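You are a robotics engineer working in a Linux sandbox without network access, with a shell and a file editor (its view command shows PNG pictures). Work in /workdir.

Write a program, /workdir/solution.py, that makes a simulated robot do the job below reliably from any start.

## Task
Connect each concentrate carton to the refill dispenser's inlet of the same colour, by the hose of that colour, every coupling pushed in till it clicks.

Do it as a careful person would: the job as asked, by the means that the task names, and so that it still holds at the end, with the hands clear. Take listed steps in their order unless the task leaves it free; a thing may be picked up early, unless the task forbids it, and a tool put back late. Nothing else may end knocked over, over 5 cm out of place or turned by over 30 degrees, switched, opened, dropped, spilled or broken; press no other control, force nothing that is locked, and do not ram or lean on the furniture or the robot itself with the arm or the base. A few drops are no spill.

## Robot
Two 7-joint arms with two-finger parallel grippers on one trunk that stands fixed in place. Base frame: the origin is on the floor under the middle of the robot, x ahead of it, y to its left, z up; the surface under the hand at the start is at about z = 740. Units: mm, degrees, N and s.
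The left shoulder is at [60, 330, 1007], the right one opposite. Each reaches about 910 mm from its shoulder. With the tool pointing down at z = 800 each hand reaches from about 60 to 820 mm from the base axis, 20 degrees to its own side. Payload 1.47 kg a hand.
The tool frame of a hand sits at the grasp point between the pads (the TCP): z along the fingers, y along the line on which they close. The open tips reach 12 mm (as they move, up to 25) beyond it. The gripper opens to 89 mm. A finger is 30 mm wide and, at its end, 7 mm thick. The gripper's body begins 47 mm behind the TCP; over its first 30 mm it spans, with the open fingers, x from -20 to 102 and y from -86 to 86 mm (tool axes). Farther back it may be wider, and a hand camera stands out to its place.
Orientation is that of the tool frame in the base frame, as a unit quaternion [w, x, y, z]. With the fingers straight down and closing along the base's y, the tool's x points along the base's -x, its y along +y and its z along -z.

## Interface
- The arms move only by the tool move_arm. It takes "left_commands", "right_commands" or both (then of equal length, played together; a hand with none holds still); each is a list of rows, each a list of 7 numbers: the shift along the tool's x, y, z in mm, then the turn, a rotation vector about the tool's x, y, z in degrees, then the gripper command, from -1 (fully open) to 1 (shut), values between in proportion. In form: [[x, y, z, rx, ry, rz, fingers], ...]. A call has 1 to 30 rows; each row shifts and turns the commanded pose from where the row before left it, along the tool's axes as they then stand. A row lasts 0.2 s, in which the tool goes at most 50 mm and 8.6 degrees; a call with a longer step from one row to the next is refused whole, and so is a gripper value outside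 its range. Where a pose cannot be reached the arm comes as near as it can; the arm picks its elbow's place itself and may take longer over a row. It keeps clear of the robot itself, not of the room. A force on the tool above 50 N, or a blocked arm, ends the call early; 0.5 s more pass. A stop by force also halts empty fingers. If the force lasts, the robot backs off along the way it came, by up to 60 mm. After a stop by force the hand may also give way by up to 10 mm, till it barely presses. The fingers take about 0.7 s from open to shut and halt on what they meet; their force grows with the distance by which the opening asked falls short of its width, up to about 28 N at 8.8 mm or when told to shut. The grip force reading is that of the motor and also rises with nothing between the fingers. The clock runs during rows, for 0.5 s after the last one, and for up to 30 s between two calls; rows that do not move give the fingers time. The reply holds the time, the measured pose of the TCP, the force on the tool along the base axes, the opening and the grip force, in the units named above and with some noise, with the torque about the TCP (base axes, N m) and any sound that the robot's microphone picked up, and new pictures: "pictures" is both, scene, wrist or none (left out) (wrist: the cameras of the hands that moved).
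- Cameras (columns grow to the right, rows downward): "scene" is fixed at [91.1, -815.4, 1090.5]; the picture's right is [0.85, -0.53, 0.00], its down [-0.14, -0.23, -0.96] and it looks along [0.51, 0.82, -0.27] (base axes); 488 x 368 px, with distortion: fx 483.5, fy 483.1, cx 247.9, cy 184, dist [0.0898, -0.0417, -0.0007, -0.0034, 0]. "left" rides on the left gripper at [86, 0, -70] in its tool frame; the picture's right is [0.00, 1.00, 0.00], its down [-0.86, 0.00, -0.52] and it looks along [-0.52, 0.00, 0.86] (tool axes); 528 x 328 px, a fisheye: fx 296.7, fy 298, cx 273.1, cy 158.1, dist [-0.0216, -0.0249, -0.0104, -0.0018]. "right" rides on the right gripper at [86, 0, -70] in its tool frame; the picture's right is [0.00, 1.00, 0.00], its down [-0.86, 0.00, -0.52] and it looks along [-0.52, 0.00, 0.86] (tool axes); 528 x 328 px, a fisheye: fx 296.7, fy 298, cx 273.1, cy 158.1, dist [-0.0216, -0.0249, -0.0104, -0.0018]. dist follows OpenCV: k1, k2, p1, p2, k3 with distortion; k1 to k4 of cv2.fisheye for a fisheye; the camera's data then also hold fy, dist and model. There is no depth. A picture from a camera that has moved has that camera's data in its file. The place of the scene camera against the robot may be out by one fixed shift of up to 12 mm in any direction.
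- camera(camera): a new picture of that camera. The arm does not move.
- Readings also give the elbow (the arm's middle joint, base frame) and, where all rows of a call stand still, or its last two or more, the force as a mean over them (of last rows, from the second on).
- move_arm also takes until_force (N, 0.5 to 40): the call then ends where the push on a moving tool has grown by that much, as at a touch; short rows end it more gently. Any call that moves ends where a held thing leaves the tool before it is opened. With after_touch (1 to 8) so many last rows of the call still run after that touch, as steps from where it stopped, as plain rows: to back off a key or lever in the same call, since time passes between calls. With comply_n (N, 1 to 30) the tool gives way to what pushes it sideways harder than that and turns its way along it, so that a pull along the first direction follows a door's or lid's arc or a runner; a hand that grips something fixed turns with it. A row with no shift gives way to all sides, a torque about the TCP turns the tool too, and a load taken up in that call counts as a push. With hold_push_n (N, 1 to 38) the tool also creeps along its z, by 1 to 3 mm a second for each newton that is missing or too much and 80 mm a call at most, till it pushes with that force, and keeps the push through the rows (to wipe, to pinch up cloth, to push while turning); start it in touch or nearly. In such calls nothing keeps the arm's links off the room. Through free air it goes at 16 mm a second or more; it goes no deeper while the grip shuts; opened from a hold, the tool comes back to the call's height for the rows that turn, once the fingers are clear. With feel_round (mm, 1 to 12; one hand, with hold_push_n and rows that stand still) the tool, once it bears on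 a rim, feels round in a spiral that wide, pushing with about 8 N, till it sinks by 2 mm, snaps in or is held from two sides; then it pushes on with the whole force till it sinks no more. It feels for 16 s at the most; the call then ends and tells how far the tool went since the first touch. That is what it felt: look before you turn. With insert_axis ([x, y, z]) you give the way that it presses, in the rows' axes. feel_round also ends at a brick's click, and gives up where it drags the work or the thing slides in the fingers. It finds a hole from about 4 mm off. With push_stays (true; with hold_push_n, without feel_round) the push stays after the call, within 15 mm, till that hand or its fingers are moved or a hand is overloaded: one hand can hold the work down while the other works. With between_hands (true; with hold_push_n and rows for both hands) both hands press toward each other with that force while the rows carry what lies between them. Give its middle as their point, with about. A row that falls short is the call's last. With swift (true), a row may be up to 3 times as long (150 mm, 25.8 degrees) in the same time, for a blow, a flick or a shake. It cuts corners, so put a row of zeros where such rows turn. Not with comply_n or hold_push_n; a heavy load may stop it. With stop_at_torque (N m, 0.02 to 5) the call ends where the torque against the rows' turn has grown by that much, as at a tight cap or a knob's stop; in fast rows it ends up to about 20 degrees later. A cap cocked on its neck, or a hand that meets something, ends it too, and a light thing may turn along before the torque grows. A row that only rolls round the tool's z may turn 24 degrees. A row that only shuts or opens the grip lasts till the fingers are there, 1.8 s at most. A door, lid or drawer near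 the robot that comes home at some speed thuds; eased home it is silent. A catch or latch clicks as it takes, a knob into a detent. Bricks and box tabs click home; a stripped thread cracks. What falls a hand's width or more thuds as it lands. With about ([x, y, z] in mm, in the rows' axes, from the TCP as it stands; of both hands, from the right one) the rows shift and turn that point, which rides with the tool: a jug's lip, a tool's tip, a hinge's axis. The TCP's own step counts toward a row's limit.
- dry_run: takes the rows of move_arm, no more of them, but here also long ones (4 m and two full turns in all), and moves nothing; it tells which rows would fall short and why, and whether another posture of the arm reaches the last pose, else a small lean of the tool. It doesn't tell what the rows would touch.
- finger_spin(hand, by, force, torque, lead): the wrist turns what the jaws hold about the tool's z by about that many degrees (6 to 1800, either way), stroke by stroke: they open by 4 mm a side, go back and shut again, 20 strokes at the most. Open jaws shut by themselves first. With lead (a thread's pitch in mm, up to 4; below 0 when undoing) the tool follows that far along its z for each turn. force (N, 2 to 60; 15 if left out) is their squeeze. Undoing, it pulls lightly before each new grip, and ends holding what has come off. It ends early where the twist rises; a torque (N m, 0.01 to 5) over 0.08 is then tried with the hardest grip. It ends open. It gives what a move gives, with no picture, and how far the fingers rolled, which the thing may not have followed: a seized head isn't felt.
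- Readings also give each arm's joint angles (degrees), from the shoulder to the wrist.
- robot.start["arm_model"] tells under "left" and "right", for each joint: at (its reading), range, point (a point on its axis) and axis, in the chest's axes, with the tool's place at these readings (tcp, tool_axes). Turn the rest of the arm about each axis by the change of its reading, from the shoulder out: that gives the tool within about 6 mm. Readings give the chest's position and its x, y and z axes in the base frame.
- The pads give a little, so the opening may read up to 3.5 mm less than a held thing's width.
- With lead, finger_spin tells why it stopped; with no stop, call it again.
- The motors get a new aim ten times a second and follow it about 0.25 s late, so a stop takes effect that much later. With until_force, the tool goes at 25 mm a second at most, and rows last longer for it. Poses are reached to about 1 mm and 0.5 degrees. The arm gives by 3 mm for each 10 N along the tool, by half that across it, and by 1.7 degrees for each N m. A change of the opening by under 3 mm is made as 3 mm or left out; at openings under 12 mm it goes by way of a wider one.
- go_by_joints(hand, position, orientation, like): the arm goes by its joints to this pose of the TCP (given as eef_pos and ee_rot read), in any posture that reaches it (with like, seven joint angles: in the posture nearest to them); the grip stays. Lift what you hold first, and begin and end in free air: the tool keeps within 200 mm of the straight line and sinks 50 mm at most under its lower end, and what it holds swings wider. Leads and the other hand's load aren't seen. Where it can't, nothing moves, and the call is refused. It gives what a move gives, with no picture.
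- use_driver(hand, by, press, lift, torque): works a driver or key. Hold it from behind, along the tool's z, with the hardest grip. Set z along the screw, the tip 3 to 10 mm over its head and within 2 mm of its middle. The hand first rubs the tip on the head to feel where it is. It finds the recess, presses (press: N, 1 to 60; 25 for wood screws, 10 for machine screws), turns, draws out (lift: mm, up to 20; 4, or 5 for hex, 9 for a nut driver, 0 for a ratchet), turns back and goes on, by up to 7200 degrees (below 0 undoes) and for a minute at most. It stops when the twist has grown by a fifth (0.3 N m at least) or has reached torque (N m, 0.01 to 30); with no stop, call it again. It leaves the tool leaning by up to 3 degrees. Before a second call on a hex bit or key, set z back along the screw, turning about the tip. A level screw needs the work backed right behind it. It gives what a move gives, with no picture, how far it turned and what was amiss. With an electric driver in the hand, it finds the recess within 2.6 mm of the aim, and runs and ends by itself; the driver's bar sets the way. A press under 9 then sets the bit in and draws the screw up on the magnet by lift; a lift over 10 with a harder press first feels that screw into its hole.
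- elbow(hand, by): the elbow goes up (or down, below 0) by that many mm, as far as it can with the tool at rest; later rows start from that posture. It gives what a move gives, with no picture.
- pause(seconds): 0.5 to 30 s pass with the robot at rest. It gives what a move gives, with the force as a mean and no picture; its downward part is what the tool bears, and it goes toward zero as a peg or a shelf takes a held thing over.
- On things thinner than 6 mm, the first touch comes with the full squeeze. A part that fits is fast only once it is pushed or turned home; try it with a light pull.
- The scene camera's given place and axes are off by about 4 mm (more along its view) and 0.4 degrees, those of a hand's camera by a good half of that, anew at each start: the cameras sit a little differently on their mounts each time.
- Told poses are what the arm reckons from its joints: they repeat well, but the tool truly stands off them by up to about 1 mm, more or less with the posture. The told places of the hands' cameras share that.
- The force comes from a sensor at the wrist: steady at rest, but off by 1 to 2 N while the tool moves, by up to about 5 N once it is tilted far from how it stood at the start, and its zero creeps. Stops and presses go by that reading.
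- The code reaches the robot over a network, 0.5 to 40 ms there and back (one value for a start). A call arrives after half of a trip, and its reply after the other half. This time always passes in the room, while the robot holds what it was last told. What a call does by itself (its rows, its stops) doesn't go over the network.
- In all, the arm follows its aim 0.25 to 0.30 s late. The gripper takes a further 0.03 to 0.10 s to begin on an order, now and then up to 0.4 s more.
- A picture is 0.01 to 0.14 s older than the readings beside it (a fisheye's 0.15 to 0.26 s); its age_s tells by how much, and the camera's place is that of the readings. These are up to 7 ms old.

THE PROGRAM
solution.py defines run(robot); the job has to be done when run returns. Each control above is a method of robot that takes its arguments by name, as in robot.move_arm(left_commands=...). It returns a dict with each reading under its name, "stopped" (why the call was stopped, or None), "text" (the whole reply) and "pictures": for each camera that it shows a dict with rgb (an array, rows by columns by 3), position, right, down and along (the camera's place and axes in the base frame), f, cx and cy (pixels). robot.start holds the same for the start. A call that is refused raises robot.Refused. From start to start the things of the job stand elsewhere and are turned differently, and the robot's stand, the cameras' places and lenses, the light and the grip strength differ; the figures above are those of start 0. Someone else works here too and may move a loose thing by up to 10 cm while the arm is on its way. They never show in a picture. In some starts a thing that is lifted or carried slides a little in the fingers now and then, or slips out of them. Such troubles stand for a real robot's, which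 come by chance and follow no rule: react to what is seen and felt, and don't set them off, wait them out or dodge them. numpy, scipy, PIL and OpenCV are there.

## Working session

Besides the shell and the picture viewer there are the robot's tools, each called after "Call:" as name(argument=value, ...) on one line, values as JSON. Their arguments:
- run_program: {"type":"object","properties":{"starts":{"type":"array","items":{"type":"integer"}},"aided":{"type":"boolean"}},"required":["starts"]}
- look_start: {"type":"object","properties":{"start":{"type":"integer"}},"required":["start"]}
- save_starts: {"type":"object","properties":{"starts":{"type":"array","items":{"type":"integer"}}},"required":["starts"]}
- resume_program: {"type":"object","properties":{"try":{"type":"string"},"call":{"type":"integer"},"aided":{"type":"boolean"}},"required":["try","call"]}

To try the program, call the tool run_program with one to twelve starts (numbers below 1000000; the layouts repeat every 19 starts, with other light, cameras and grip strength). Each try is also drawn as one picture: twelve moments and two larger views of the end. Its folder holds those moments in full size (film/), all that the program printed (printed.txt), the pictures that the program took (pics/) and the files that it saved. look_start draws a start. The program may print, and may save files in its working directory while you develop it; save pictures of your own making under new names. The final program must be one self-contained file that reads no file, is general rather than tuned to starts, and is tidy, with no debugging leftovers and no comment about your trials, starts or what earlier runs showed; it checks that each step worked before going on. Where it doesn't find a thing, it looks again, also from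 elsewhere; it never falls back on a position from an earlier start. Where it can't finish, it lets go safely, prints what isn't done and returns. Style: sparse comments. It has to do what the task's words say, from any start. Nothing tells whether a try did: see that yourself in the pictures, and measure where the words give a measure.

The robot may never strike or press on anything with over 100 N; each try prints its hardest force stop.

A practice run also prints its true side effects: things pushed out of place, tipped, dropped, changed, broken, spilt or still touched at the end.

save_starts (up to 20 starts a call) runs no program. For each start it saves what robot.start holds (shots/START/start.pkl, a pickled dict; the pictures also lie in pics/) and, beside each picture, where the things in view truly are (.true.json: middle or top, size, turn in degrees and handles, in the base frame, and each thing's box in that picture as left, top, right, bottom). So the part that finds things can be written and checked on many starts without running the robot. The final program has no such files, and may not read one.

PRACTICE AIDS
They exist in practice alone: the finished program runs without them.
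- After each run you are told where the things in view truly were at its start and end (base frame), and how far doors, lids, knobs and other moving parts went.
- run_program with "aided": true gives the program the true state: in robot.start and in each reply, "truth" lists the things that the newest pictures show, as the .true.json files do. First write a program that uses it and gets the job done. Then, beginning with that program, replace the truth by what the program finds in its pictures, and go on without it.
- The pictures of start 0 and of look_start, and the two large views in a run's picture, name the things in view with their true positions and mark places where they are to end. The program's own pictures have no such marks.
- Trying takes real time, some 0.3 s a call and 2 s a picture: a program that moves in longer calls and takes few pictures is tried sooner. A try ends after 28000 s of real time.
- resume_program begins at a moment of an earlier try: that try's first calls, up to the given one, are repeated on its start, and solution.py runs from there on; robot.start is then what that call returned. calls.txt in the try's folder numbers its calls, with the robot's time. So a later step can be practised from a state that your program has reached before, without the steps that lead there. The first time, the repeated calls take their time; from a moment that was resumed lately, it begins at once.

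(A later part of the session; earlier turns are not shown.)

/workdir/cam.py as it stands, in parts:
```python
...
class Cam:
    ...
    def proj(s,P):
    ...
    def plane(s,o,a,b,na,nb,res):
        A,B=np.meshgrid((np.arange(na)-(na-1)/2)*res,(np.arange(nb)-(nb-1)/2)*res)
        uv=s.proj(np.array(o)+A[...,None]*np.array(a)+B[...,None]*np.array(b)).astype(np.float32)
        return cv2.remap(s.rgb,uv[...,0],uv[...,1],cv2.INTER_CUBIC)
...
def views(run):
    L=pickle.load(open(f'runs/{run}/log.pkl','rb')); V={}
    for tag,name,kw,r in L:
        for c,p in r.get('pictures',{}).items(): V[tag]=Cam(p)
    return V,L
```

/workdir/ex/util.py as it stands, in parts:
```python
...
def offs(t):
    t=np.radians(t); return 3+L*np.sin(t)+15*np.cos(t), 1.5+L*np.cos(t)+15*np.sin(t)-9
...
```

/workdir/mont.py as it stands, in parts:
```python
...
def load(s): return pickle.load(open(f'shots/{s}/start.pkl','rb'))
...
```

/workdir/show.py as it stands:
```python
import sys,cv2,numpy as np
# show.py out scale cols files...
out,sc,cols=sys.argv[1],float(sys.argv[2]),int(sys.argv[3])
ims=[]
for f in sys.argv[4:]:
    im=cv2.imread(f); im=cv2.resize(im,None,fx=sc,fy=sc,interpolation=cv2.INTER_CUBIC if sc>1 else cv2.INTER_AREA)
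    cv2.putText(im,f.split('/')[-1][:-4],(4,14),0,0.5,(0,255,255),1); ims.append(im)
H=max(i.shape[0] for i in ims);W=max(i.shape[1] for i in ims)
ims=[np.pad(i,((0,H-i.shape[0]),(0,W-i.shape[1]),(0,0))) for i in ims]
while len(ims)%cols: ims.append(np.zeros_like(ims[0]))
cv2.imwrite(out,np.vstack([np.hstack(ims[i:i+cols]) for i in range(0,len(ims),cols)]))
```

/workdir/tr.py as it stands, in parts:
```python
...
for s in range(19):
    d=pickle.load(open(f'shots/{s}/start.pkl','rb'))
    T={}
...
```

```bash
cd /workdir; sed 's/ right t / /' runs/005_start0/printed.txt | cut -c1-220 | sed -n 5,22p; python3 - <<'E'
import pickle
L=pickle.load(open('runs/005_start0/log.pkl','rb'))
for t,n,k,r in L:
    if t=='feel': print(r['text'])
E
python3 show.py v/a.png 0.9 3 $(ls runs/005_start0/pics/*.png | grep -v 000_ | tail -9)
```

```text
pre 8.4 p [ 606.7 -185.1  800.2] err [-0.4  0.5  0.1] [0.  0.1 0. ] F [-0.7, 0.0, -0.2] w 18.1 g 27.7 stop  {'right_mean force': [-0.18, 0.05, -0.66]}
in14.0 9.5 p [ 613.  -185.2  800.3] err [-0.1  0.4  0.2] [ 0.   0.1 -0. ] F [-0.7, -0.1, -0.7] w 18.1 g 28.3 stop  {'right_mean force': [-0.56, -0.15, -0.78]}
in12.5 10.7 p [ 613.6 -185.6  799.9] err [-1.   0.  -0.2] [ 0.   0.1 -0. ] F [-0.9, -0.3, -1.0] w 18.1 g 27.8 stop  {'right_mean force': [-0.71, -0.01, -0.45]}
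in11.0 11.8 p [ 615.  -185.6  800.6] err [-1.1  0.   0.5] [ 0.   0.1 -0. ] F [-2.7, -0.7, 0.7] w 18.1 g 27.3 stop  {'right_mean force': [-2.75, -0.54, 0.85]}
in9.5 13.0 p [ 616.  -185.6  800.6] err [-1.6  0.   0.5] [-0.1  0.2 -0. ] F [-4.8, -0.9, 0.9] w 18.1 g 28.4 stop  {'right_mean force': [-4.86, -0.69, 0.82]}
in8.0 14.1 p [ 616.4 -185.6  800.9] err [-2.7  0.   0.8] [-0.1  0.3 -0.1] F [-6.5, -1.4, 1.6] w 18.1 g 27.7 stop  {'right_mean force': [-6.49, -1.43, 1.58]}
in6.5 15.3 p [ 618.8 -185.5  800.9] err [-1.8  0.1  0.8] [-0.1  0.3 -0. ] F [-6.0, -0.9, 1.1] w 18.1 g 27.8 stop  {'right_mean force': [-5.82, -0.89, 1.02]}
in5.0 16.4 p [ 619.6 -185.5  800.9] err [-2.5  0.1  0.8] [ 0.   0.4 -0. ] F [-9.5, -0.9, 2.3] w 18.1 g 28.0 stop  {'right_mean force': [-9.26, -1.03, 2.32]}
in3.5 17.6 p [ 619.8 -185.5  800.9] err [-3.8  0.1  0.8] [ 0.   0.5 -0. ] F [-10.6, -1.2, 2.5] w 18.1 g 27.9 stop  {'right_mean force': [-10.55, -1.18, 2.66]}
in2.0 18.8 p [ 620.4 -185.6  800.8] err [-4.7  0.   0.7] [ 0.   0.6 -0.1] F [-12.9, -1.7, 3.9] w 18.1 g 28.0 stop  {'right_mean force': [-12.86, -1.44, 4.0]}
in0.5 19.9 p [ 621.1 -185.5  801. ] err [-5.5  0.1  0.9] [-0.1  0.6 -0.1] F [-16.0, -2.3, 5.3] w 18.1 g 27.6 stop  {'right_mean force': [-15.96, -2.18, 5.43]}
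in-1.0 21.1 p [ 621.6 -185.6  801. ] err [-6.5  0.   0.9] [ 0.   0.7 -0.1] F [-19.0, -1.7, 6.6] w 18.1 g 28.3 stop  {'right_mean force': [-19.01, -1.68, 6.64]}
in-2.5 22.2 p [ 624.9 -185.5  801.2] err [-4.7  0.1  1.1] [-0.1  0.7 -0. ] F [-14.1, -1.6, 4.1] w 18.1 g 28.6 stop  {'right_mean force': [-16.01, -1.72, 4.8], 'heard': 'snap'}
in-4.0 23.4 p [ 625.4 -185.6  801.2] err [-5.7  0.   1.1] [-0.1  0.7 -0. ] F [-16.0, -1.3, 5.0] w 18.1 g 27.9 stop  {'right_mean force': [-15.97, -1.23, 4.9]}
in-5.5 24.5 p [ 625.7 -185.4  801.2] err [-6.9  0.2  1.1] [-0.1  0.7 -0. ] F [-20.3, -1.8, 6.4] w 18.1 g 27.3 stop  {'right_mean force': [-20.24, -1.86, 6.43]}
in-7.0 25.7 p [ 625.8 -185.4  801.2] err [-8.3  0.2  1.1] [-0.1  0.9 -0. ] F [-24.3, -2.4, 8.1] w 18.1 g 28.0 stop  {'right_mean force': [-24.49, -2.35, 8.05]}
in-8.5 26.8 p [ 625.9 -185.4  801.1] err [-9.7  0.2  1. ] [-0.1  1.  -0. ] F [-26.3, -1.8, 8.9] w 18.1 g 27.5 stop  {'right_mean force': [-26.34, -1.83, 8.88]}
in-10.0 28.0 p [ 626.2 -185.5  800.6] err [-10.9   0.1   0.5] [-0.1  1.4 -0. ] F [-30.7, -1.7, 11.0] w 18.1 g 27.9 stop  {'right_mean force': [-30.73, -1.71, 11.18]}
time: 50.3
left_eef_pos: [440.3, 142.3, 1061.4]
left_ee_rot: [0.0, 0.0, 1.0, 0.0]
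left_ft_force: [0.0, -0.3, 0.0]
left_mean force: [-0.16, -0.1, 0.18]
left_wrist_torque: [0.04, 0.0, 0.0]
left_width: 88.7
left_grasp_force: 0.0
left_joint angles: [81.9, -17.1, -48.2, 112.5, -12.9, 79.4, -142.6]
left_elbow: [90.9, 388.0, 1296.8]
right_eef_pos: [626.8, -356.4, 801.9]
right_ee_rot: [0.064, -0.006, 0.998, 0.007]
right_ft_force: [-4.9, 1.3, 2.1]
right_mean force: [-10.98, 0.71, 1.17]
right_wrist_torque: [-0.05, -0.15, 0.0]
right_width: 18.1
right_grasp_force: 27.6
right_joint angles: [-131.4, -45.9, 120.5, 108.6, 55.1, 50.1, 141.5]
right_elbow: [244.9, -188.0, 1192.0]
right joints allow a turn about the tool's z of: [40.0, -340.0]
the right tool went since the first touch: [13.1, -4.3, 4.8]
chest position: [0.1, -0.1, 1006.9]
chest axes: [[1.0, 0.0, 0.0001], [0.0, 1.0, 0.0], [-0.0001, 0.0, 1.0]]
stopped in row 5 (right hand): it sank and bears again, or is held from two sides; the commanded pose is now the measured one
```

View /workdir/v/a.png

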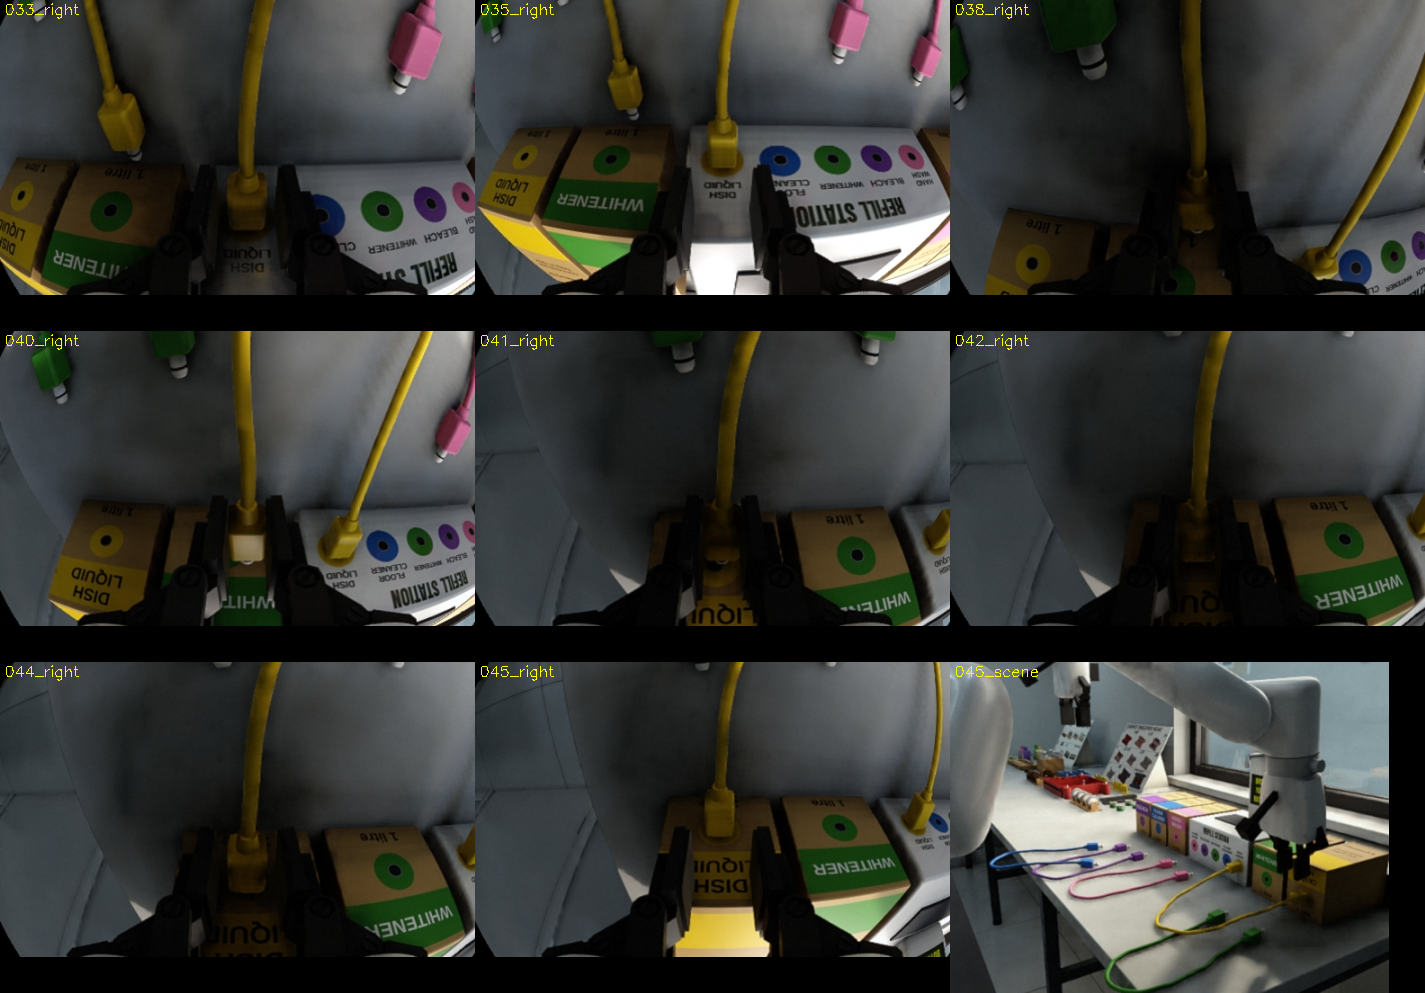

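```bash
cd /workdir; cat > m3.py <<'E'
from cam import *
from scipy.spatial.transform import Rotation as Rot
tiles=[];tops=[]
for s in range(19):
    d=pickle.load(open(f'shots/{s}/start.pkl','rb'));o=[]
    for h in ('left','right'):
        c=Cam(d['pictures'][h]);q=d[h+'_ee_rot'];R=Rot.from_quat([*q[1:],q[0]]).as_matrix()
        o+=[np.round(R.T@(c.o-d[h+'_eef_pos']),1),np.round((c.R@R)[2],4)]
    if s<6: print(s,*o,d['pictures']['left']['cx'],d['pictures']['left']['dist'][0])
    c=Cam(d['pictures']['right']);c2=Cam(d['pictures']['left'])
    a=c.plane([680,-240,840],[0,-1,0],[-1,0,0],280,200,1.5);b=c2.plane([680,180,840],[0,-1,0],[-1,0,0],280,200,1.5)
    t=np.hstack([b,a]).copy();cv2.putText(t,str(s),(5,20),0,0.7,(255,0,0),2)
    for x in (550,600,650,700): cv2.line(t,(0,int(99.5-(x-680)/1.5)),(559,int(99.5-(x-680)/1.5)),(255,0,0),1)
    tops.append(t)
    im=d['pictures']['left']['rgb'][195:260,110:200].astype(float);im=(255*(im/255)**0.5).astype(np.uint8)
    im=cv2.resize(im,None,fx=3,fy=3,interpolation=cv2.INTER_CUBIC);cv2.line(im,(0,36),(269,36),(255,0,0));cv2.line(im,(130,0),(130,194),(255,0,0));tiles.append(im)
tops+=[tops[0]*0]*2
cv2.imwrite('v/a.png',np.vstack([np.hstack(tops[i:i+3]) for i in range(0,21,3)])[...,::-1])
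cv2.imwrite('v/b.png',np.vstack([np.hstack(tiles[i:i+5]) for i in range(0,10,5)])[...,::-1])
E
python3 m3.py
```

```text
0 [ 84.7  -0.6 -70.1] [-5.161e-01 -4.000e-04  8.565e-01] [ 86.1   1.  -70.9] [-5.157e-01 -1.000e-04  8.568e-01] 273.1 -0.0216
1 [ 85.8   1.3 -70.5] [-5.173e-01  4.000e-04  8.558e-01] [ 86.4  -0.1 -70.5] [-5.163e-01  4.000e-04  8.564e-01] 273.1 -0.0216
2 [ 85.2  -1.  -70.3] [-5.162e-01 -7.000e-04  8.565e-01] [ 85.3   0.7 -70.7] [-5.154e-01 -2.000e-04  8.570e-01] 273.1 -0.0216
3 [ 85.7   0.8 -70.5] [-0.5172 -0.002   0.8558] [ 86.1  -0.6 -70.6] [-5.182e-01 -6.000e-04  8.553e-01] 273.1 -0.0216
4 [ 86.4  -0.7 -70. ] [-5.178e-01  2.000e-04  8.555e-01] [ 84.8  -0.  -70.6] [-5.169e-01 -3.000e-04  8.560e-01] 273.1 -0.0216
5 [ 86.1  -0.8 -70.2] [-5.186e-01 -2.000e-04  8.550e-01] [ 84.5   0.2 -70.3] [-5.179e-01  5.000e-04  8.554e-01] 273.1 -0.0216
```

View /workdir/v/a.png

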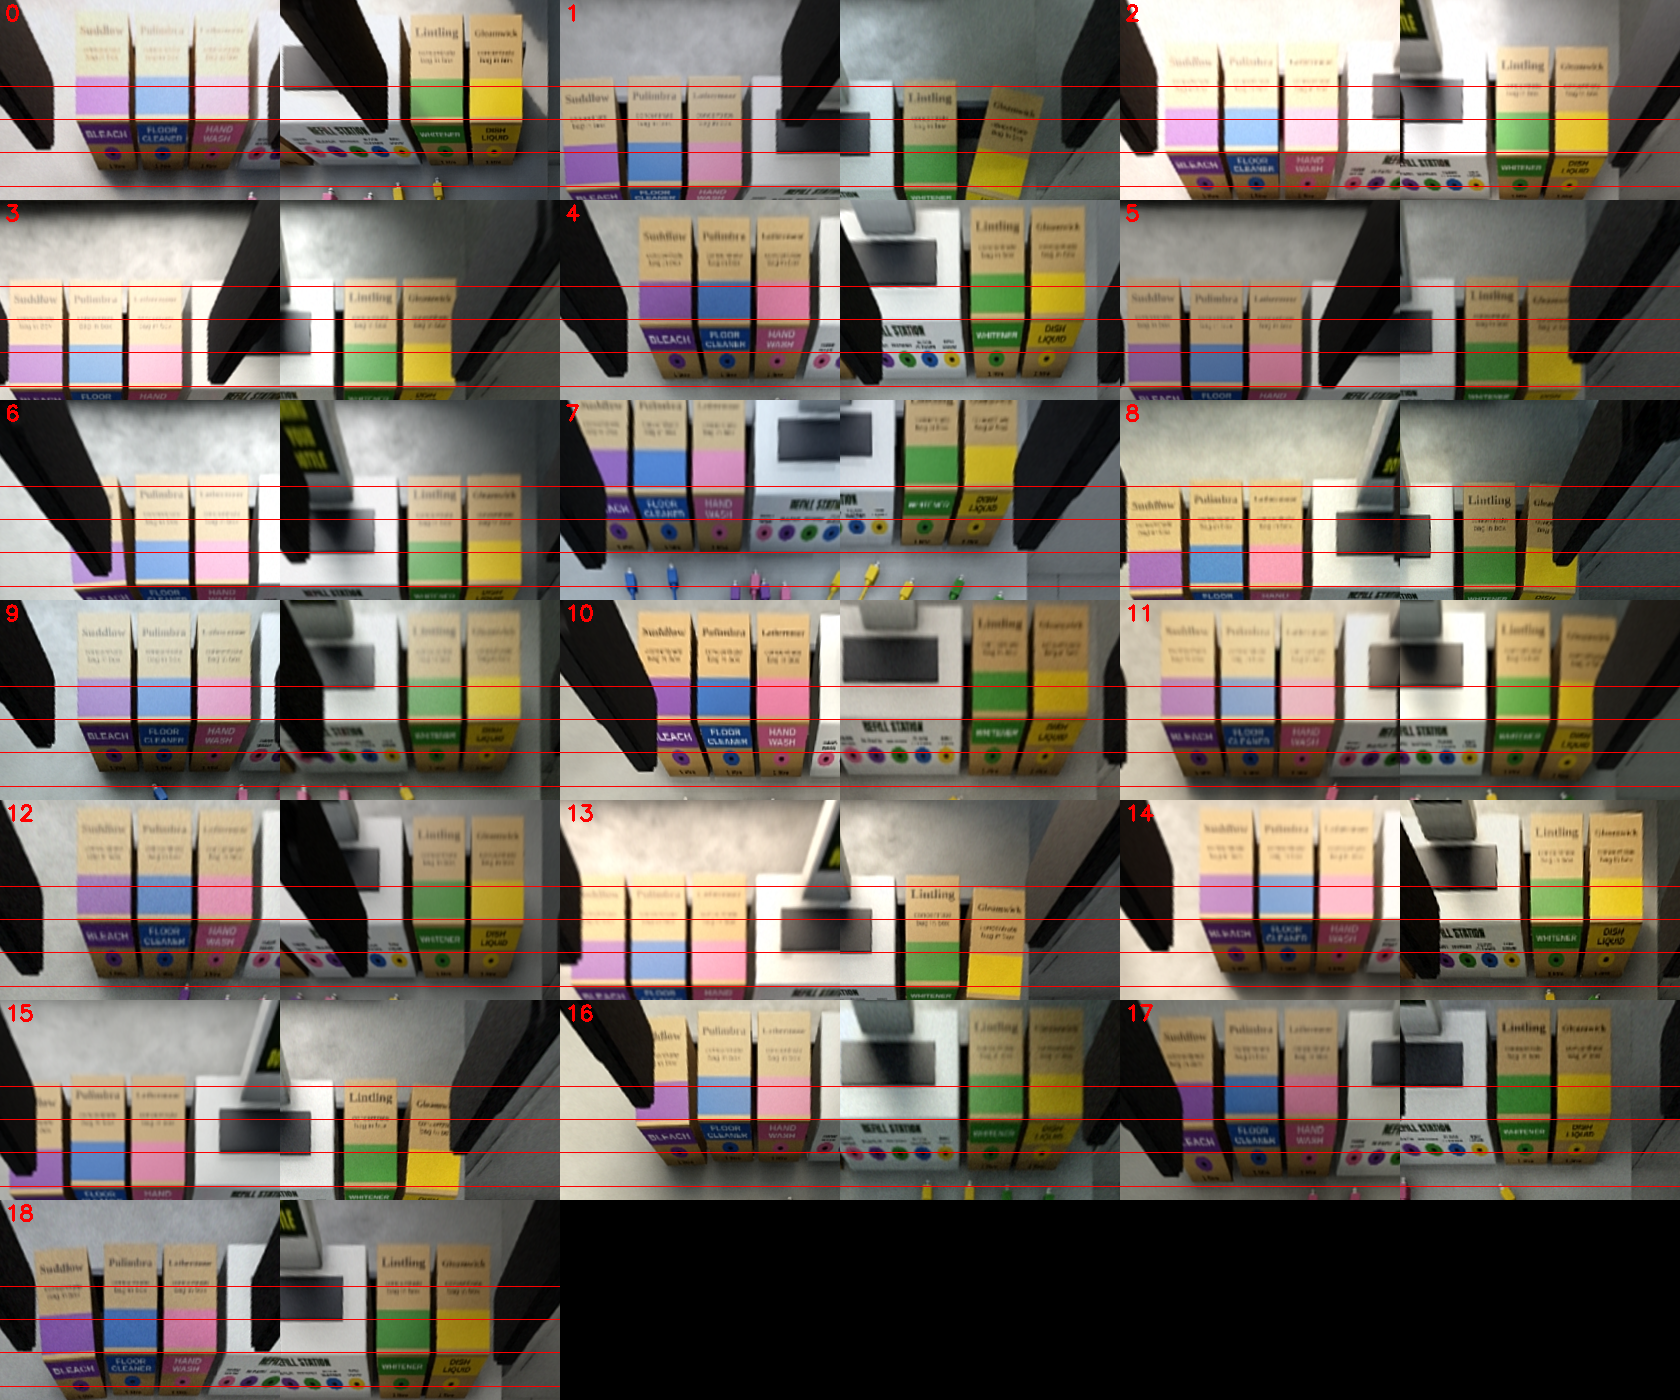

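View /workdir/v/b.png

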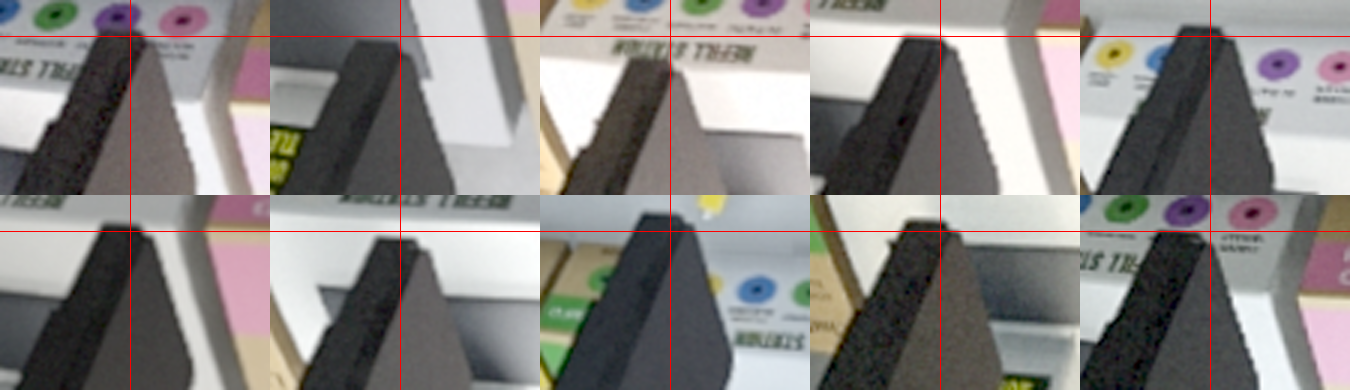

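```bash
cd /workdir; cat > kin.py <<'E'
import numpy as np, pickle
from scipy.spatial.transform import Rotation as Rot
def toolR(yaw=0,tilt=0):
    return Rot.from_euler('yz',[-tilt,yaw],degrees=True).as_matrix()@np.diag([-1.,1,-1])
def rod(a,t):
    K=np.array([[0,-a[2],a[1]],[a[2],0,-a[0]],[-a[1],a[0],0]]); return np.eye(3)+np.sin(t)*K+(1-np.cos(t))*K@K
class Kin:
    def __init__(s,m,chest):
        s.at=np.array(m['at']);s.lim=np.array(m['range']);s.pt=np.array(m['point'])+chest;s.ax=np.array(m['axis']);s.ax/=np.linalg.norm(s.ax,axis=1)[:,None]
        s.tcp=np.array(m['tcp'])+chest;s.R=np.array(m['tool_axes']).T
    def fk(s,q):
        R=np.eye(3);t=np.zeros(3);P=[];A=[]
        for p,a,d in zip(s.pt,s.ax,np.radians(q-s.at)):
            P.append(R@p+t);A.append(R@a);Q=rod(a,d);t=t+R@(p-Q@p);R=R@Q
        return R@s.tcp+t,R@s.R,np.array(P),np.array(A)
    def ik(s,p,R,q,n=60,m=4):
        q=np.array(q,float)
        for _ in range(n):
            c,C,P,A=s.fk(q);e=np.r_[(p-c)/300,Rot.from_matrix(R@C.T).as_rotvec()]
            if np.linalg.norm(e)<2e-3: return q
            J=np.vstack([np.cross(A,c-P).T/300,A.T])
            room=np.minimum(q-s.lim[:,0],s.lim[:,1]-q)-m
            W=np.clip(room/25,0.02,1)
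            d=W*(J.T@np.linalg.solve((J*W)@J.T+1e-3*np.eye(6),e))
            q=np.clip(q+np.degrees(d)*min(1,0.3/np.abs(d).max()),s.lim[:,0]+m,s.lim[:,1]-m)
        return None
if __name__=='__main__':
    d=pickle.load(open('shots/1/start.pkl','rb'));ch=np.array(d['chest position'])
    K={h:Kin(d['arm_model'][h],ch) for h in('left','right')}
    for h in K:
        print(h,np.round(K[h].fk(np.zeros(7))[0]),np.round(K[h].fk(np.zeros(7))[2]).tolist(),np.round(K[h].fk(np.zeros(7))[3],2).tolist())
    k=K['right'];q0=np.array(d['right_joint angles'])
    for x in (526,626,676):
      for tilt in (12,20):
        q=q0;last=None
        for y in range(-200,400,10):
            q=k.ik(np.array([x,y,800.]),toolR(0,tilt),q)
            if q is None:break
            last=(y,np.round(q))
        print(x,tilt,last)
    for y in (-400,-300,-200,-100,0,100):
        q=k.ik(np.array([500,y,770.]),toolR(-20,12),q0);last=None
        for yaw in range(-20,150,5):
            if q is None:break
            q=k.ik(np.array([500,y,770.]),toolR(yaw,12),q)
            if q is not None:last=(yaw,np.round(q),np.round(k.fk(q)[2][3]))
        print(y,last)
E
python3 kin.py; ls -l --time-style=full-iso runs/005_start0/solution.py runs/005_start0/film.png solution.py
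```

```text
left [ -41.  330. 1889.] [[60.0, 330.0, 1007.0], [60.0, 330.0, 1007.0], [60.0, 330.0, 1300.0], [112.0, 330.0, 1300.0], [35.0, 330.0, 1642.0], [35.0, 330.0, 1642.0], [-41.0, 330.0, 1739.0]] [[0.0, 0.0, -1.0], [0.0, 1.0, 0.0], [0.0, 0.0, -1.0], [0.0, 1.0, -0.0], [0.0, -0.0, -1.0], [0.0, 1.0, -0.0], [-0.0, -0.0, -1.0]]
right [ -41. -330. 1889.] [[60.0, -330.0, 1007.0], [60.0, -330.0, 1007.0], [60.0, -330.0, 1300.0], [112.0, -330.0, 1300.0], [35.0, -330.0, 1642.0], [35.0, -330.0, 1642.0], [-41.0, -330.0, 1739.0]] [[0.0, 0.0, 1.0], [0.0, 1.0, 0.0], [0.0, -0.0, 1.0], [0.0, 1.0, 0.0], [-0.0, -0.0, 1.0], [0.0, 1.0, 0.0], [-0.0, -0.0, 1.0]]
526 12 (260, array([  65.,   76.,  -39.,   32.,   30.,   70., -132.]))
526 20 (280, array([  70.,   77.,  -42.,   35.,   26.,   64., -128.]))
626 12 (170, array([  54.,   72.,  -32.,   38.,   24.,   65., -143.]))
626 20 (200, array([  60.,   75.,  -41.,   38.,   28.,   60., -139.]))
676 12 (120, array([  46.,   76.,  -29.,   30.,   22.,   68., -147.]))
676 20 (150, array([  54.,   75.,  -39.,   38.,   27.,   58., -145.]))
-400 (30, array([  85.,  -75.,  -97.,  135.,  -85.,   63., -171.]), array([  89., -618., 1078.]))
-300 (40, array([ 102.,  -53., -105.,  137.,  -73.,   43., -171.]), array([ 159., -556., 1173.]))
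-200 (55, array([ -67.,   75.,   83.,  132.,  -85.,   63., -171.]), array([ 219., -571., 1078.]))
-100 (60, array([ -43.,   51.,   69.,  126.,  -68.,   41., -171.]), array([ 270., -458., 1174.]))
0 (70, array([ -30.,   70.,   76.,  113.,  -78.,   58., -171.]), array([ 327., -427., 1096.]))
100 (70, array([  -8.,   62.,   63.,   99.,  -65.,   50., -171.]), array([ 333., -319., 1124.]))
-rw-r--r-- 1 agent agent 1365811 1970-01-01 00:00:00.000000000 +0000 runs/005_start0/film.png
-rw-r--r-- 1 agent agent    4541 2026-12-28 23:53:01.646623479 +0000 runs/005_start0/solution.py
-rw-r--r-- 1 agent agent    4541 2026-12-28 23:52:48.078666311 +0000 solution.py
```

Call:
save_starts(starts=[19,20,21,22,23,24,25,26,27,28,29,30,31,32,33,34,35,36,37,38])

```text
shots/19: start.pkl, pics/000_scene.true.json, pics/000_right.true.json, pics/000_left.true.json
shots/20: start.pkl, pics/000_scene.true.json, pics/000_right.true.json, pics/000_left.true.json
shots/21: start.pkl, pics/000_scene.true.json, pics/000_right.true.json, pics/000_left.true.json
shots/22: start.pkl, pics/000_scene.true.json, pics/000_right.true.json, pics/000_left.true.json
shots/23: start.pkl, pics/000_scene.true.json, pics/000_right.true.json, pics/000_left.true.json
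shots/24: start.pkl, pics/000_scene.true.json, pics/000_right.true.json, pics/000_left.true.json
shots/25: start.pkl, pics/000_scene.true.json, pics/000_right.true.json, pics/000_left.true.json
shots/26: start.pkl, pics/000_scene.true.json, pics/000_right.true.json, pics/000_left.true.json
shots/27: start.pkl, pics/000_scene.true.json, pics/000_right.true.json, pics/000_left.true.json
shots/28: start.pkl, pics/000_scene.true.json, pics/000_right.true.json, pics/000_left.true.json
shots/29: start.pkl, pics/000_scene.true.json, pics/000_right.true.json, pics/000_left.true.json
shots/30: start.pkl, pics/000_scene.true.json, pics/000_right.true.json, pics/000_left.true.json
shots/31: start.pkl, pics/000_scene.true.json, pics/000_right.true.json, pics/000_left.true.json
shots/32: start.pkl, pics/000_scene.true.json, pics/000_right.true.json, pics/000_left.true.json
shots/33: start.pkl, pics/000_scene.true.json, pics/000_right.true.json, pics/000_left.true.json
shots/34: start.pkl, pics/000_scene.true.json, pics/000_right.true.json, pics/000_left.true.json
shots/35: start.pkl, pics/000_scene.true.json, pics/000_right.true.json, pics/000_left.true.json
shots/36: start.pkl, pics/000_scene.true.json, pics/000_right.true.json, pics/000_left.true.json
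shots/37: start.pkl, pics/000_scene.true.json, pics/000_right.true.json, pics/000_left.true.json
shots/38: start.pkl, pics/000_scene.true.json, pics/000_right.true.json, pics/000_left.true.json
```

Call:
save_starts(starts=[39,40,41,42,43,44,45,46,47,48,49,50,51,52,53,54,55,56,57,58])

```text
shots/39: start.pkl, pics/000_scene.true.json, pics/000_right.true.json, pics/000_left.true.json
shots/40: start.pkl, pics/000_scene.true.json, pics/000_right.true.json, pics/000_left.true.json
shots/41: start.pkl, pics/000_scene.true.json, pics/000_right.true.json, pics/000_left.true.json
shots/42: start.pkl, pics/000_scene.true.json, pics/000_right.true.json, pics/000_left.true.json
shots/43: start.pkl, pics/000_scene.true.json, pics/000_right.true.json, pics/000_left.true.json
shots/44: start.pkl, pics/000_scene.true.json, pics/000_right.true.json, pics/000_left.true.json
shots/45: start.pkl, pics/000_scene.true.json, pics/000_right.true.json, pics/000_left.true.json
shots/46: start.pkl, pics/000_scene.true.json, pics/000_right.true.json, pics/000_left.true.json
shots/47: start.pkl, pics/000_scene.true.json, pics/000_right.true.json, pics/000_left.true.json
shots/48: start.pkl, pics/000_scene.true.json, pics/000_right.true.json, pics/000_left.true.json
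shots/49: start.pkl, pics/000_scene.true.json, pics/000_right.true.json, pics/000_left.true.json
shots/50: start.pkl, pics/000_scene.true.json, pics/000_right.true.json, pics/000_left.true.json
shots/51: start.pkl, pics/000_scene.true.json, pics/000_right.true.json, pics/000_left.true.json
shots/52: start.pkl, pics/000_scene.true.json, pics/000_right.true.json, pics/000_left.true.json
shots/53: start.pkl, pics/000_scene.true.json, pics/000_right.true.json, pics/000_left.true.json
shots/54: start.pkl, pics/000_scene.true.json, pics/000_right.true.json, pics/000_left.true.json
shots/55: start.pkl, pics/000_scene.true.json, pics/000_right.true.json, pics/000_left.true.json
shots/56: start.pkl, pics/000_scene.true.json, pics/000_right.true.json, pics/000_left.true.json
shots/57: start.pkl, pics/000_scene.true.json, pics/000_right.true.json, pics/000_left.true.json
shots/58: start.pkl, pics/000_scene.true.json, pics/000_right.true.json, pics/000_left.true.json
```

```bash
cd /workdir; cat > m4.py <<'E'
from cam import *
import matplotlib; matplotlib.use('Agg'); import matplotlib.pyplot as plt
D={}
tiles=[]
for s in range(59):
    d=pickle.load(open(f'shots/{s}/start.pkl','rb'))
    for h in('left','right'):
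        c=Cam(d['pictures'][h]);im=c.rgb.astype(float)+2
        if s>=19 and h=='left': tiles.append(cv2.resize(c.rgb,None,fx=.5,fy=.5,interpolation=cv2.INTER_AREA))
        L=np.log(im);a=L[...,0]-L[...,1];b=L[...,2]-L[...,1]
        m=(im.min(-1)>30)&(im.max(-1)<245)&(np.hypot(a,b)<0.3);w=np.array([np.median(a[m]),np.median(b[m])])
        D.setdefault('wb',[]).append(w)
        for t in json.load(open(f'shots/{s}/pics/000_{h}.true.json'))['things']:
            if 'coupling' in t['name']:
                u,v=np.round(c.proj(t['centre'])).astype(int)
                if 3<u<524 and 3<v<324:
                    D.setdefault(t['name'].split()[0],[]).extend(np.stack([a[v-1:v+2,u-1:u+2].ravel()-w[0],b[v-1:v+2,u-1:u+2].ravel()-w[1]],1))
            if 'carton' in t['name'] and t['yaw']==-90:
                for k,o in(('brown',[-82.5,28,-25]),('browntop',[0,30,50])):
                    u,v=np.round(c.proj(np.array(t['centre'])+o)).astype(int)
                    if 3<u<524 and 3<v<324: D.setdefault(k,[]).extend(np.stack([a[v-1:v+2,u-1:u+2].ravel()-w[0],b[v-1:v+2,u-1:u+2].ravel()-w[1]],1))
plt.figure(figsize=(10,10))
for k,v in D.items():
    v=np.array(v);plt.plot(v[:,0],v[:,1],'.',ms=2,color={'wb':'k','browntop':'tan','yellow':'gold'}.get(k,k))
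plt.grid();plt.axis('equal');plt.savefig('v/a.png',dpi=90)
cv2.imwrite('v/b.png',np.vstack([np.hstack(tiles[i:i+5]) for i in range(0,40,5)])[...,::-1])
E
python3 m4.py
```

```text
Traceback (most recent call last):
  File "/workdir/m4.py", line 2, in <module>
    import matplotlib; matplotlib.use('Agg'); import matplotlib.pyplot as plt
    ^^^^^^^^^^^^^^^^^
ModuleNotFoundError: No module named 'matplotlib'
```

```bash
cd /workdir; python3 - <<'E'
s=open('m4.py').read()
s=s.replace("import matplotlib; matplotlib.use('Agg'); import matplotlib.pyplot as plt\n","")
a=s.index("plt.figure");b=s.index("cv2.imwrite('v/b.png'")
s=s[:a]+'''img=np.full((1000,1000,3),255,np.uint8)
C=dict(wb=(0,0,0),browntop=(200,170,120),brown=(110,60,10),yellow=(230,200,0),green=(0,160,0),blue=(0,80,255),pink=(255,90,170),purple=(130,0,200))
for g in np.arange(-2.5,2.6,.5):
    k=int(500+g*200);cv2.line(img,(k,0),(k,999),(200,200,200));cv2.line(img,(0,k),(999,k),(200,200,200));cv2.putText(img,str(g),(k,12),0,.4,(0,0,0));cv2.putText(img,str(-g),(0,k),0,.4,(0,0,0))
for k,v in D.items():
    for p in v: cv2.circle(img,(int(500+p[0]*200),int(500-p[1]*200)),1,C[k],-1)
cv2.imwrite('v/a.png',img[...,::-1])
'''+s[b:]
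open('m4.py','w').write(s)
E
python3 m4.py; python3 -c "import sklearn" ; python3 -c "import torch"; python3 -c "import numba"; python3 -c "import cv2,scipy,numpy;print(cv2.__version__,scipy.__version__,numpy.__version__)"
```

```text
4.12.0 1.16.1 2.3.5Traceback (most recent call last):
  File "<string>", line 1, in <module>
    import sklearn
ModuleNotFoundError: No module named 'sklearn'
Traceback (most recent call last):
  File "<string>", line 1, in <module>
    import torch
ModuleNotFoundError: No module named 'torch'
Traceback (most recent call last):
  File "<string>", line 1, in <module>
    import numba
ModuleNotFoundError: No module named 'numba'
```

View /workdir/v/a.png

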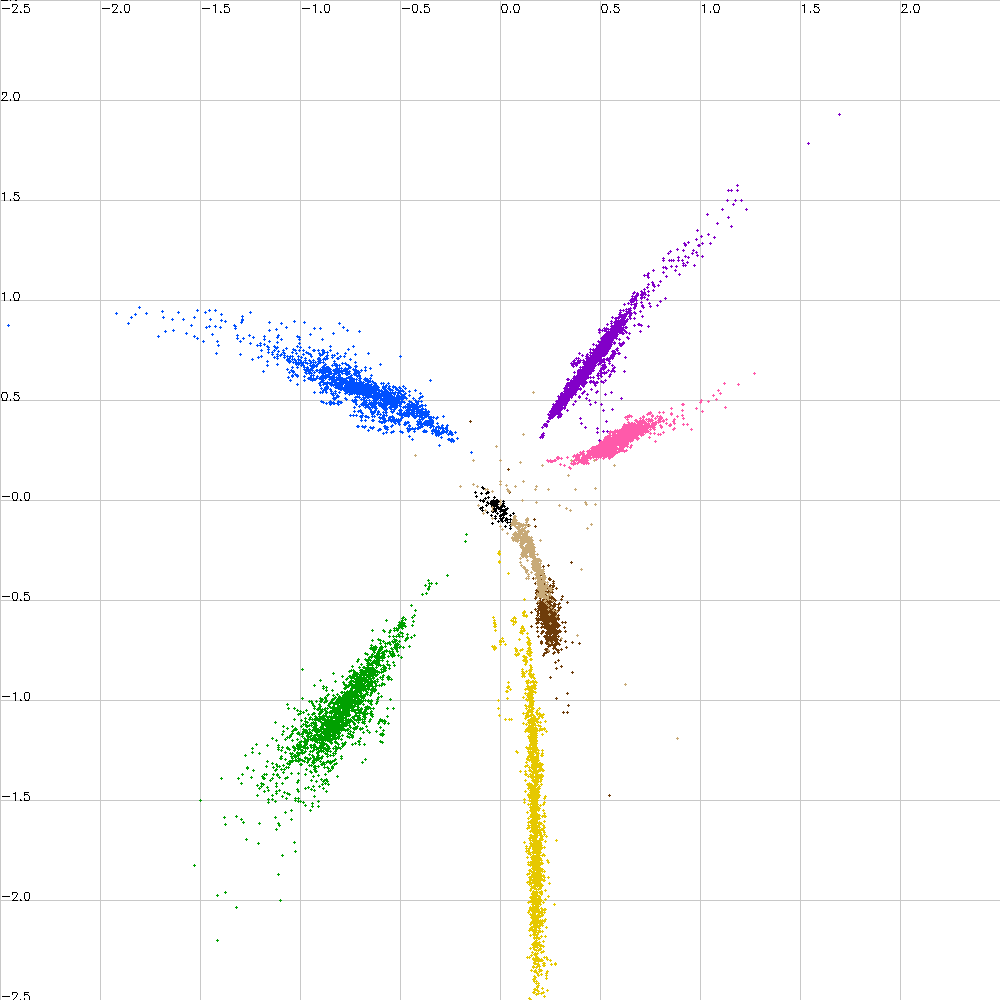

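View /workdir/v/b.png

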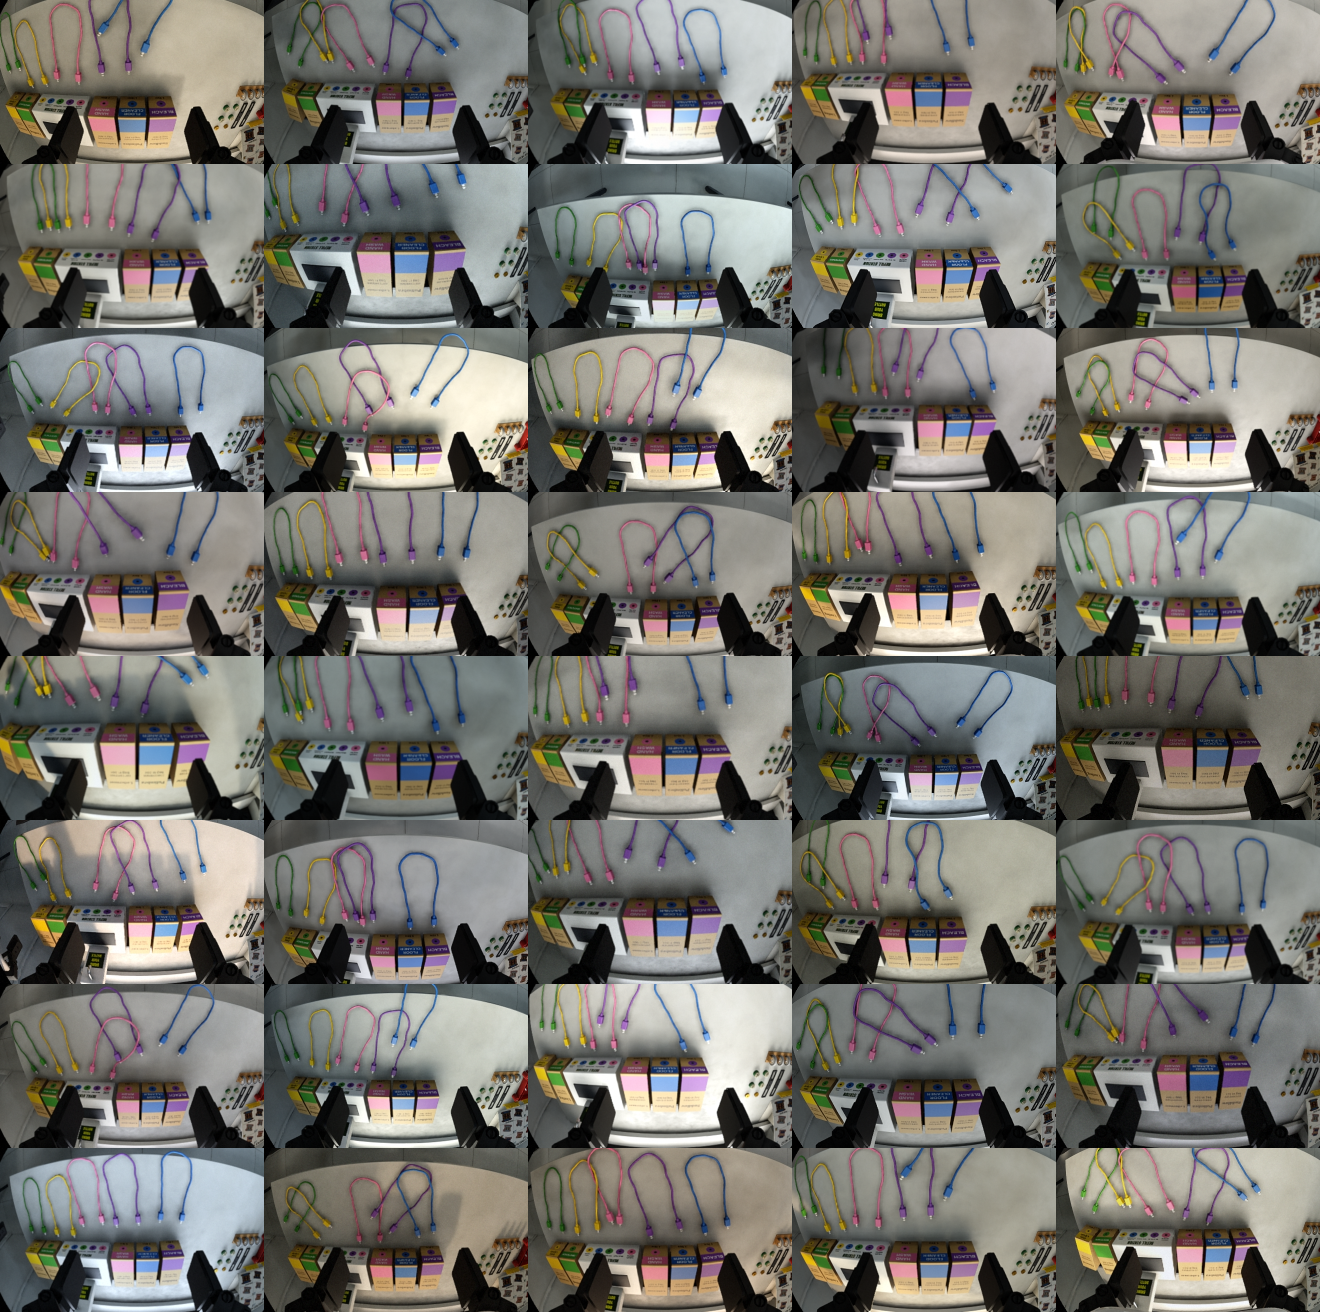

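```bash
cd /workdir; cat > m5.py <<'E'
from cam import *
from scipy.spatial.transform import Rotation as Rot
def q2R(q): return Rot.from_quat([*q[1:],q[0]]).as_matrix()
L=pickle.load(open('runs/005_start0/log.pkl','rb'))
for tag,n,k,r in L:
    if 'right' in r.get('pictures',{}) and 'right_ee_rot' in r:
        c=Cam(r['pictures']['right']);R=q2R(r['right_ee_rot']);print(tag,np.round(c.R@(r['right_eef_pos']-c.o),2),np.round(np.degrees(Rot.from_matrix(c.R@R).as_rotvec()),2))
acc=[];offs=[]
for s in range(59):
    d=pickle.load(open(f'shots/{s}/start.pkl','rb'))
    for h in('left','right'):
        c=Cam(d['pictures'][h]);R=q2R(d[h+'_ee_rot']);offs.append(np.r_[R.T@(c.o-d[h+'_eef_pos']),(c.R@R)[2],d[h+'_width']])
print(np.round(np.mean(offs,0),4),np.round(np.std(offs,0),4))
ims=[]
for s in (10,17):
    d=pickle.load(open(f'shots/{s}/start.pkl','rb'));h='right' if s==17 else 'left'
    c=Cam(d['pictures'][h]);R=q2R(d[h+'_ee_rot']);p=np.array(d[h+'_eef_pos'])
    im=(255*(c.rgb/255.)**0.5).astype(np.uint8);S=6;im=cv2.resize(im,None,fx=S,fy=S,interpolation=cv2.INTER_CUBIC)
    for sg in(-1,1):
        for a,b in(((15,51.4,-10),(15,51.4,12)),((15,51.4,12),(15,44.4,12)),((15,44.4,12),(-15,44.4,12)),((-15,44.4,12),(-15,44.4,-20))):
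            uv=(c.proj(p+np.array([a,b])*[1,sg,1]@R.T)+.5)*S
            cv2.line(im,tuple(uv[0].astype(int)),tuple(uv[1].astype(int)),(255,0,0),1)
    ims.append(np.hstack([im[195*S:305*S,80*S:200*S],im[195*S:305*S,350*S:470*S]]))
cv2.imwrite('v/a.png',np.vstack(ims)[...,::-1])
E
python3 m5.py
```

```text
shut [ -1.02  36.81 104.69] [ 24.33  24.46 -87.53]
up [ -1.4   37.24 104.62] [ 24.33  24.42 -87.47]
pre [ -1.24  37.19 104.69] [ 24.31  24.38 -87.49]
open [ -1.06  37.3  104.79] [ 24.24  24.35 -87.53]
up [ -1.18  36.84 104.68] [ 24.3   24.31 -87.44]
shut [ -1.04  36.95 104.89] [ 24.21  24.37 -87.5 ]
up [ -1.11  37.05 104.95] [ 24.21  24.35 -87.55]
pre [ -1.18  37.11 104.67] [ 24.22  24.4  -87.41]
feel [ -1.09  37.27 104.6 ] [ 24.36  24.34 -87.51]
open [ -1.01  37.25 104.7 ] [ 24.37  24.41 -87.52]
up [ -1.08  37.54 104.61] [ 24.39  24.44 -87.54]
[ 8.56987e+01 -5.79000e-02 -7.03776e+01 -5.17200e-01  1.00000e-04
  8.55800e-01  8.88102e+01] [6.403e-01 6.850e-01 2.213e-01 1.000e-03 9.000e-04 6.000e-04 7.060e-02]
```

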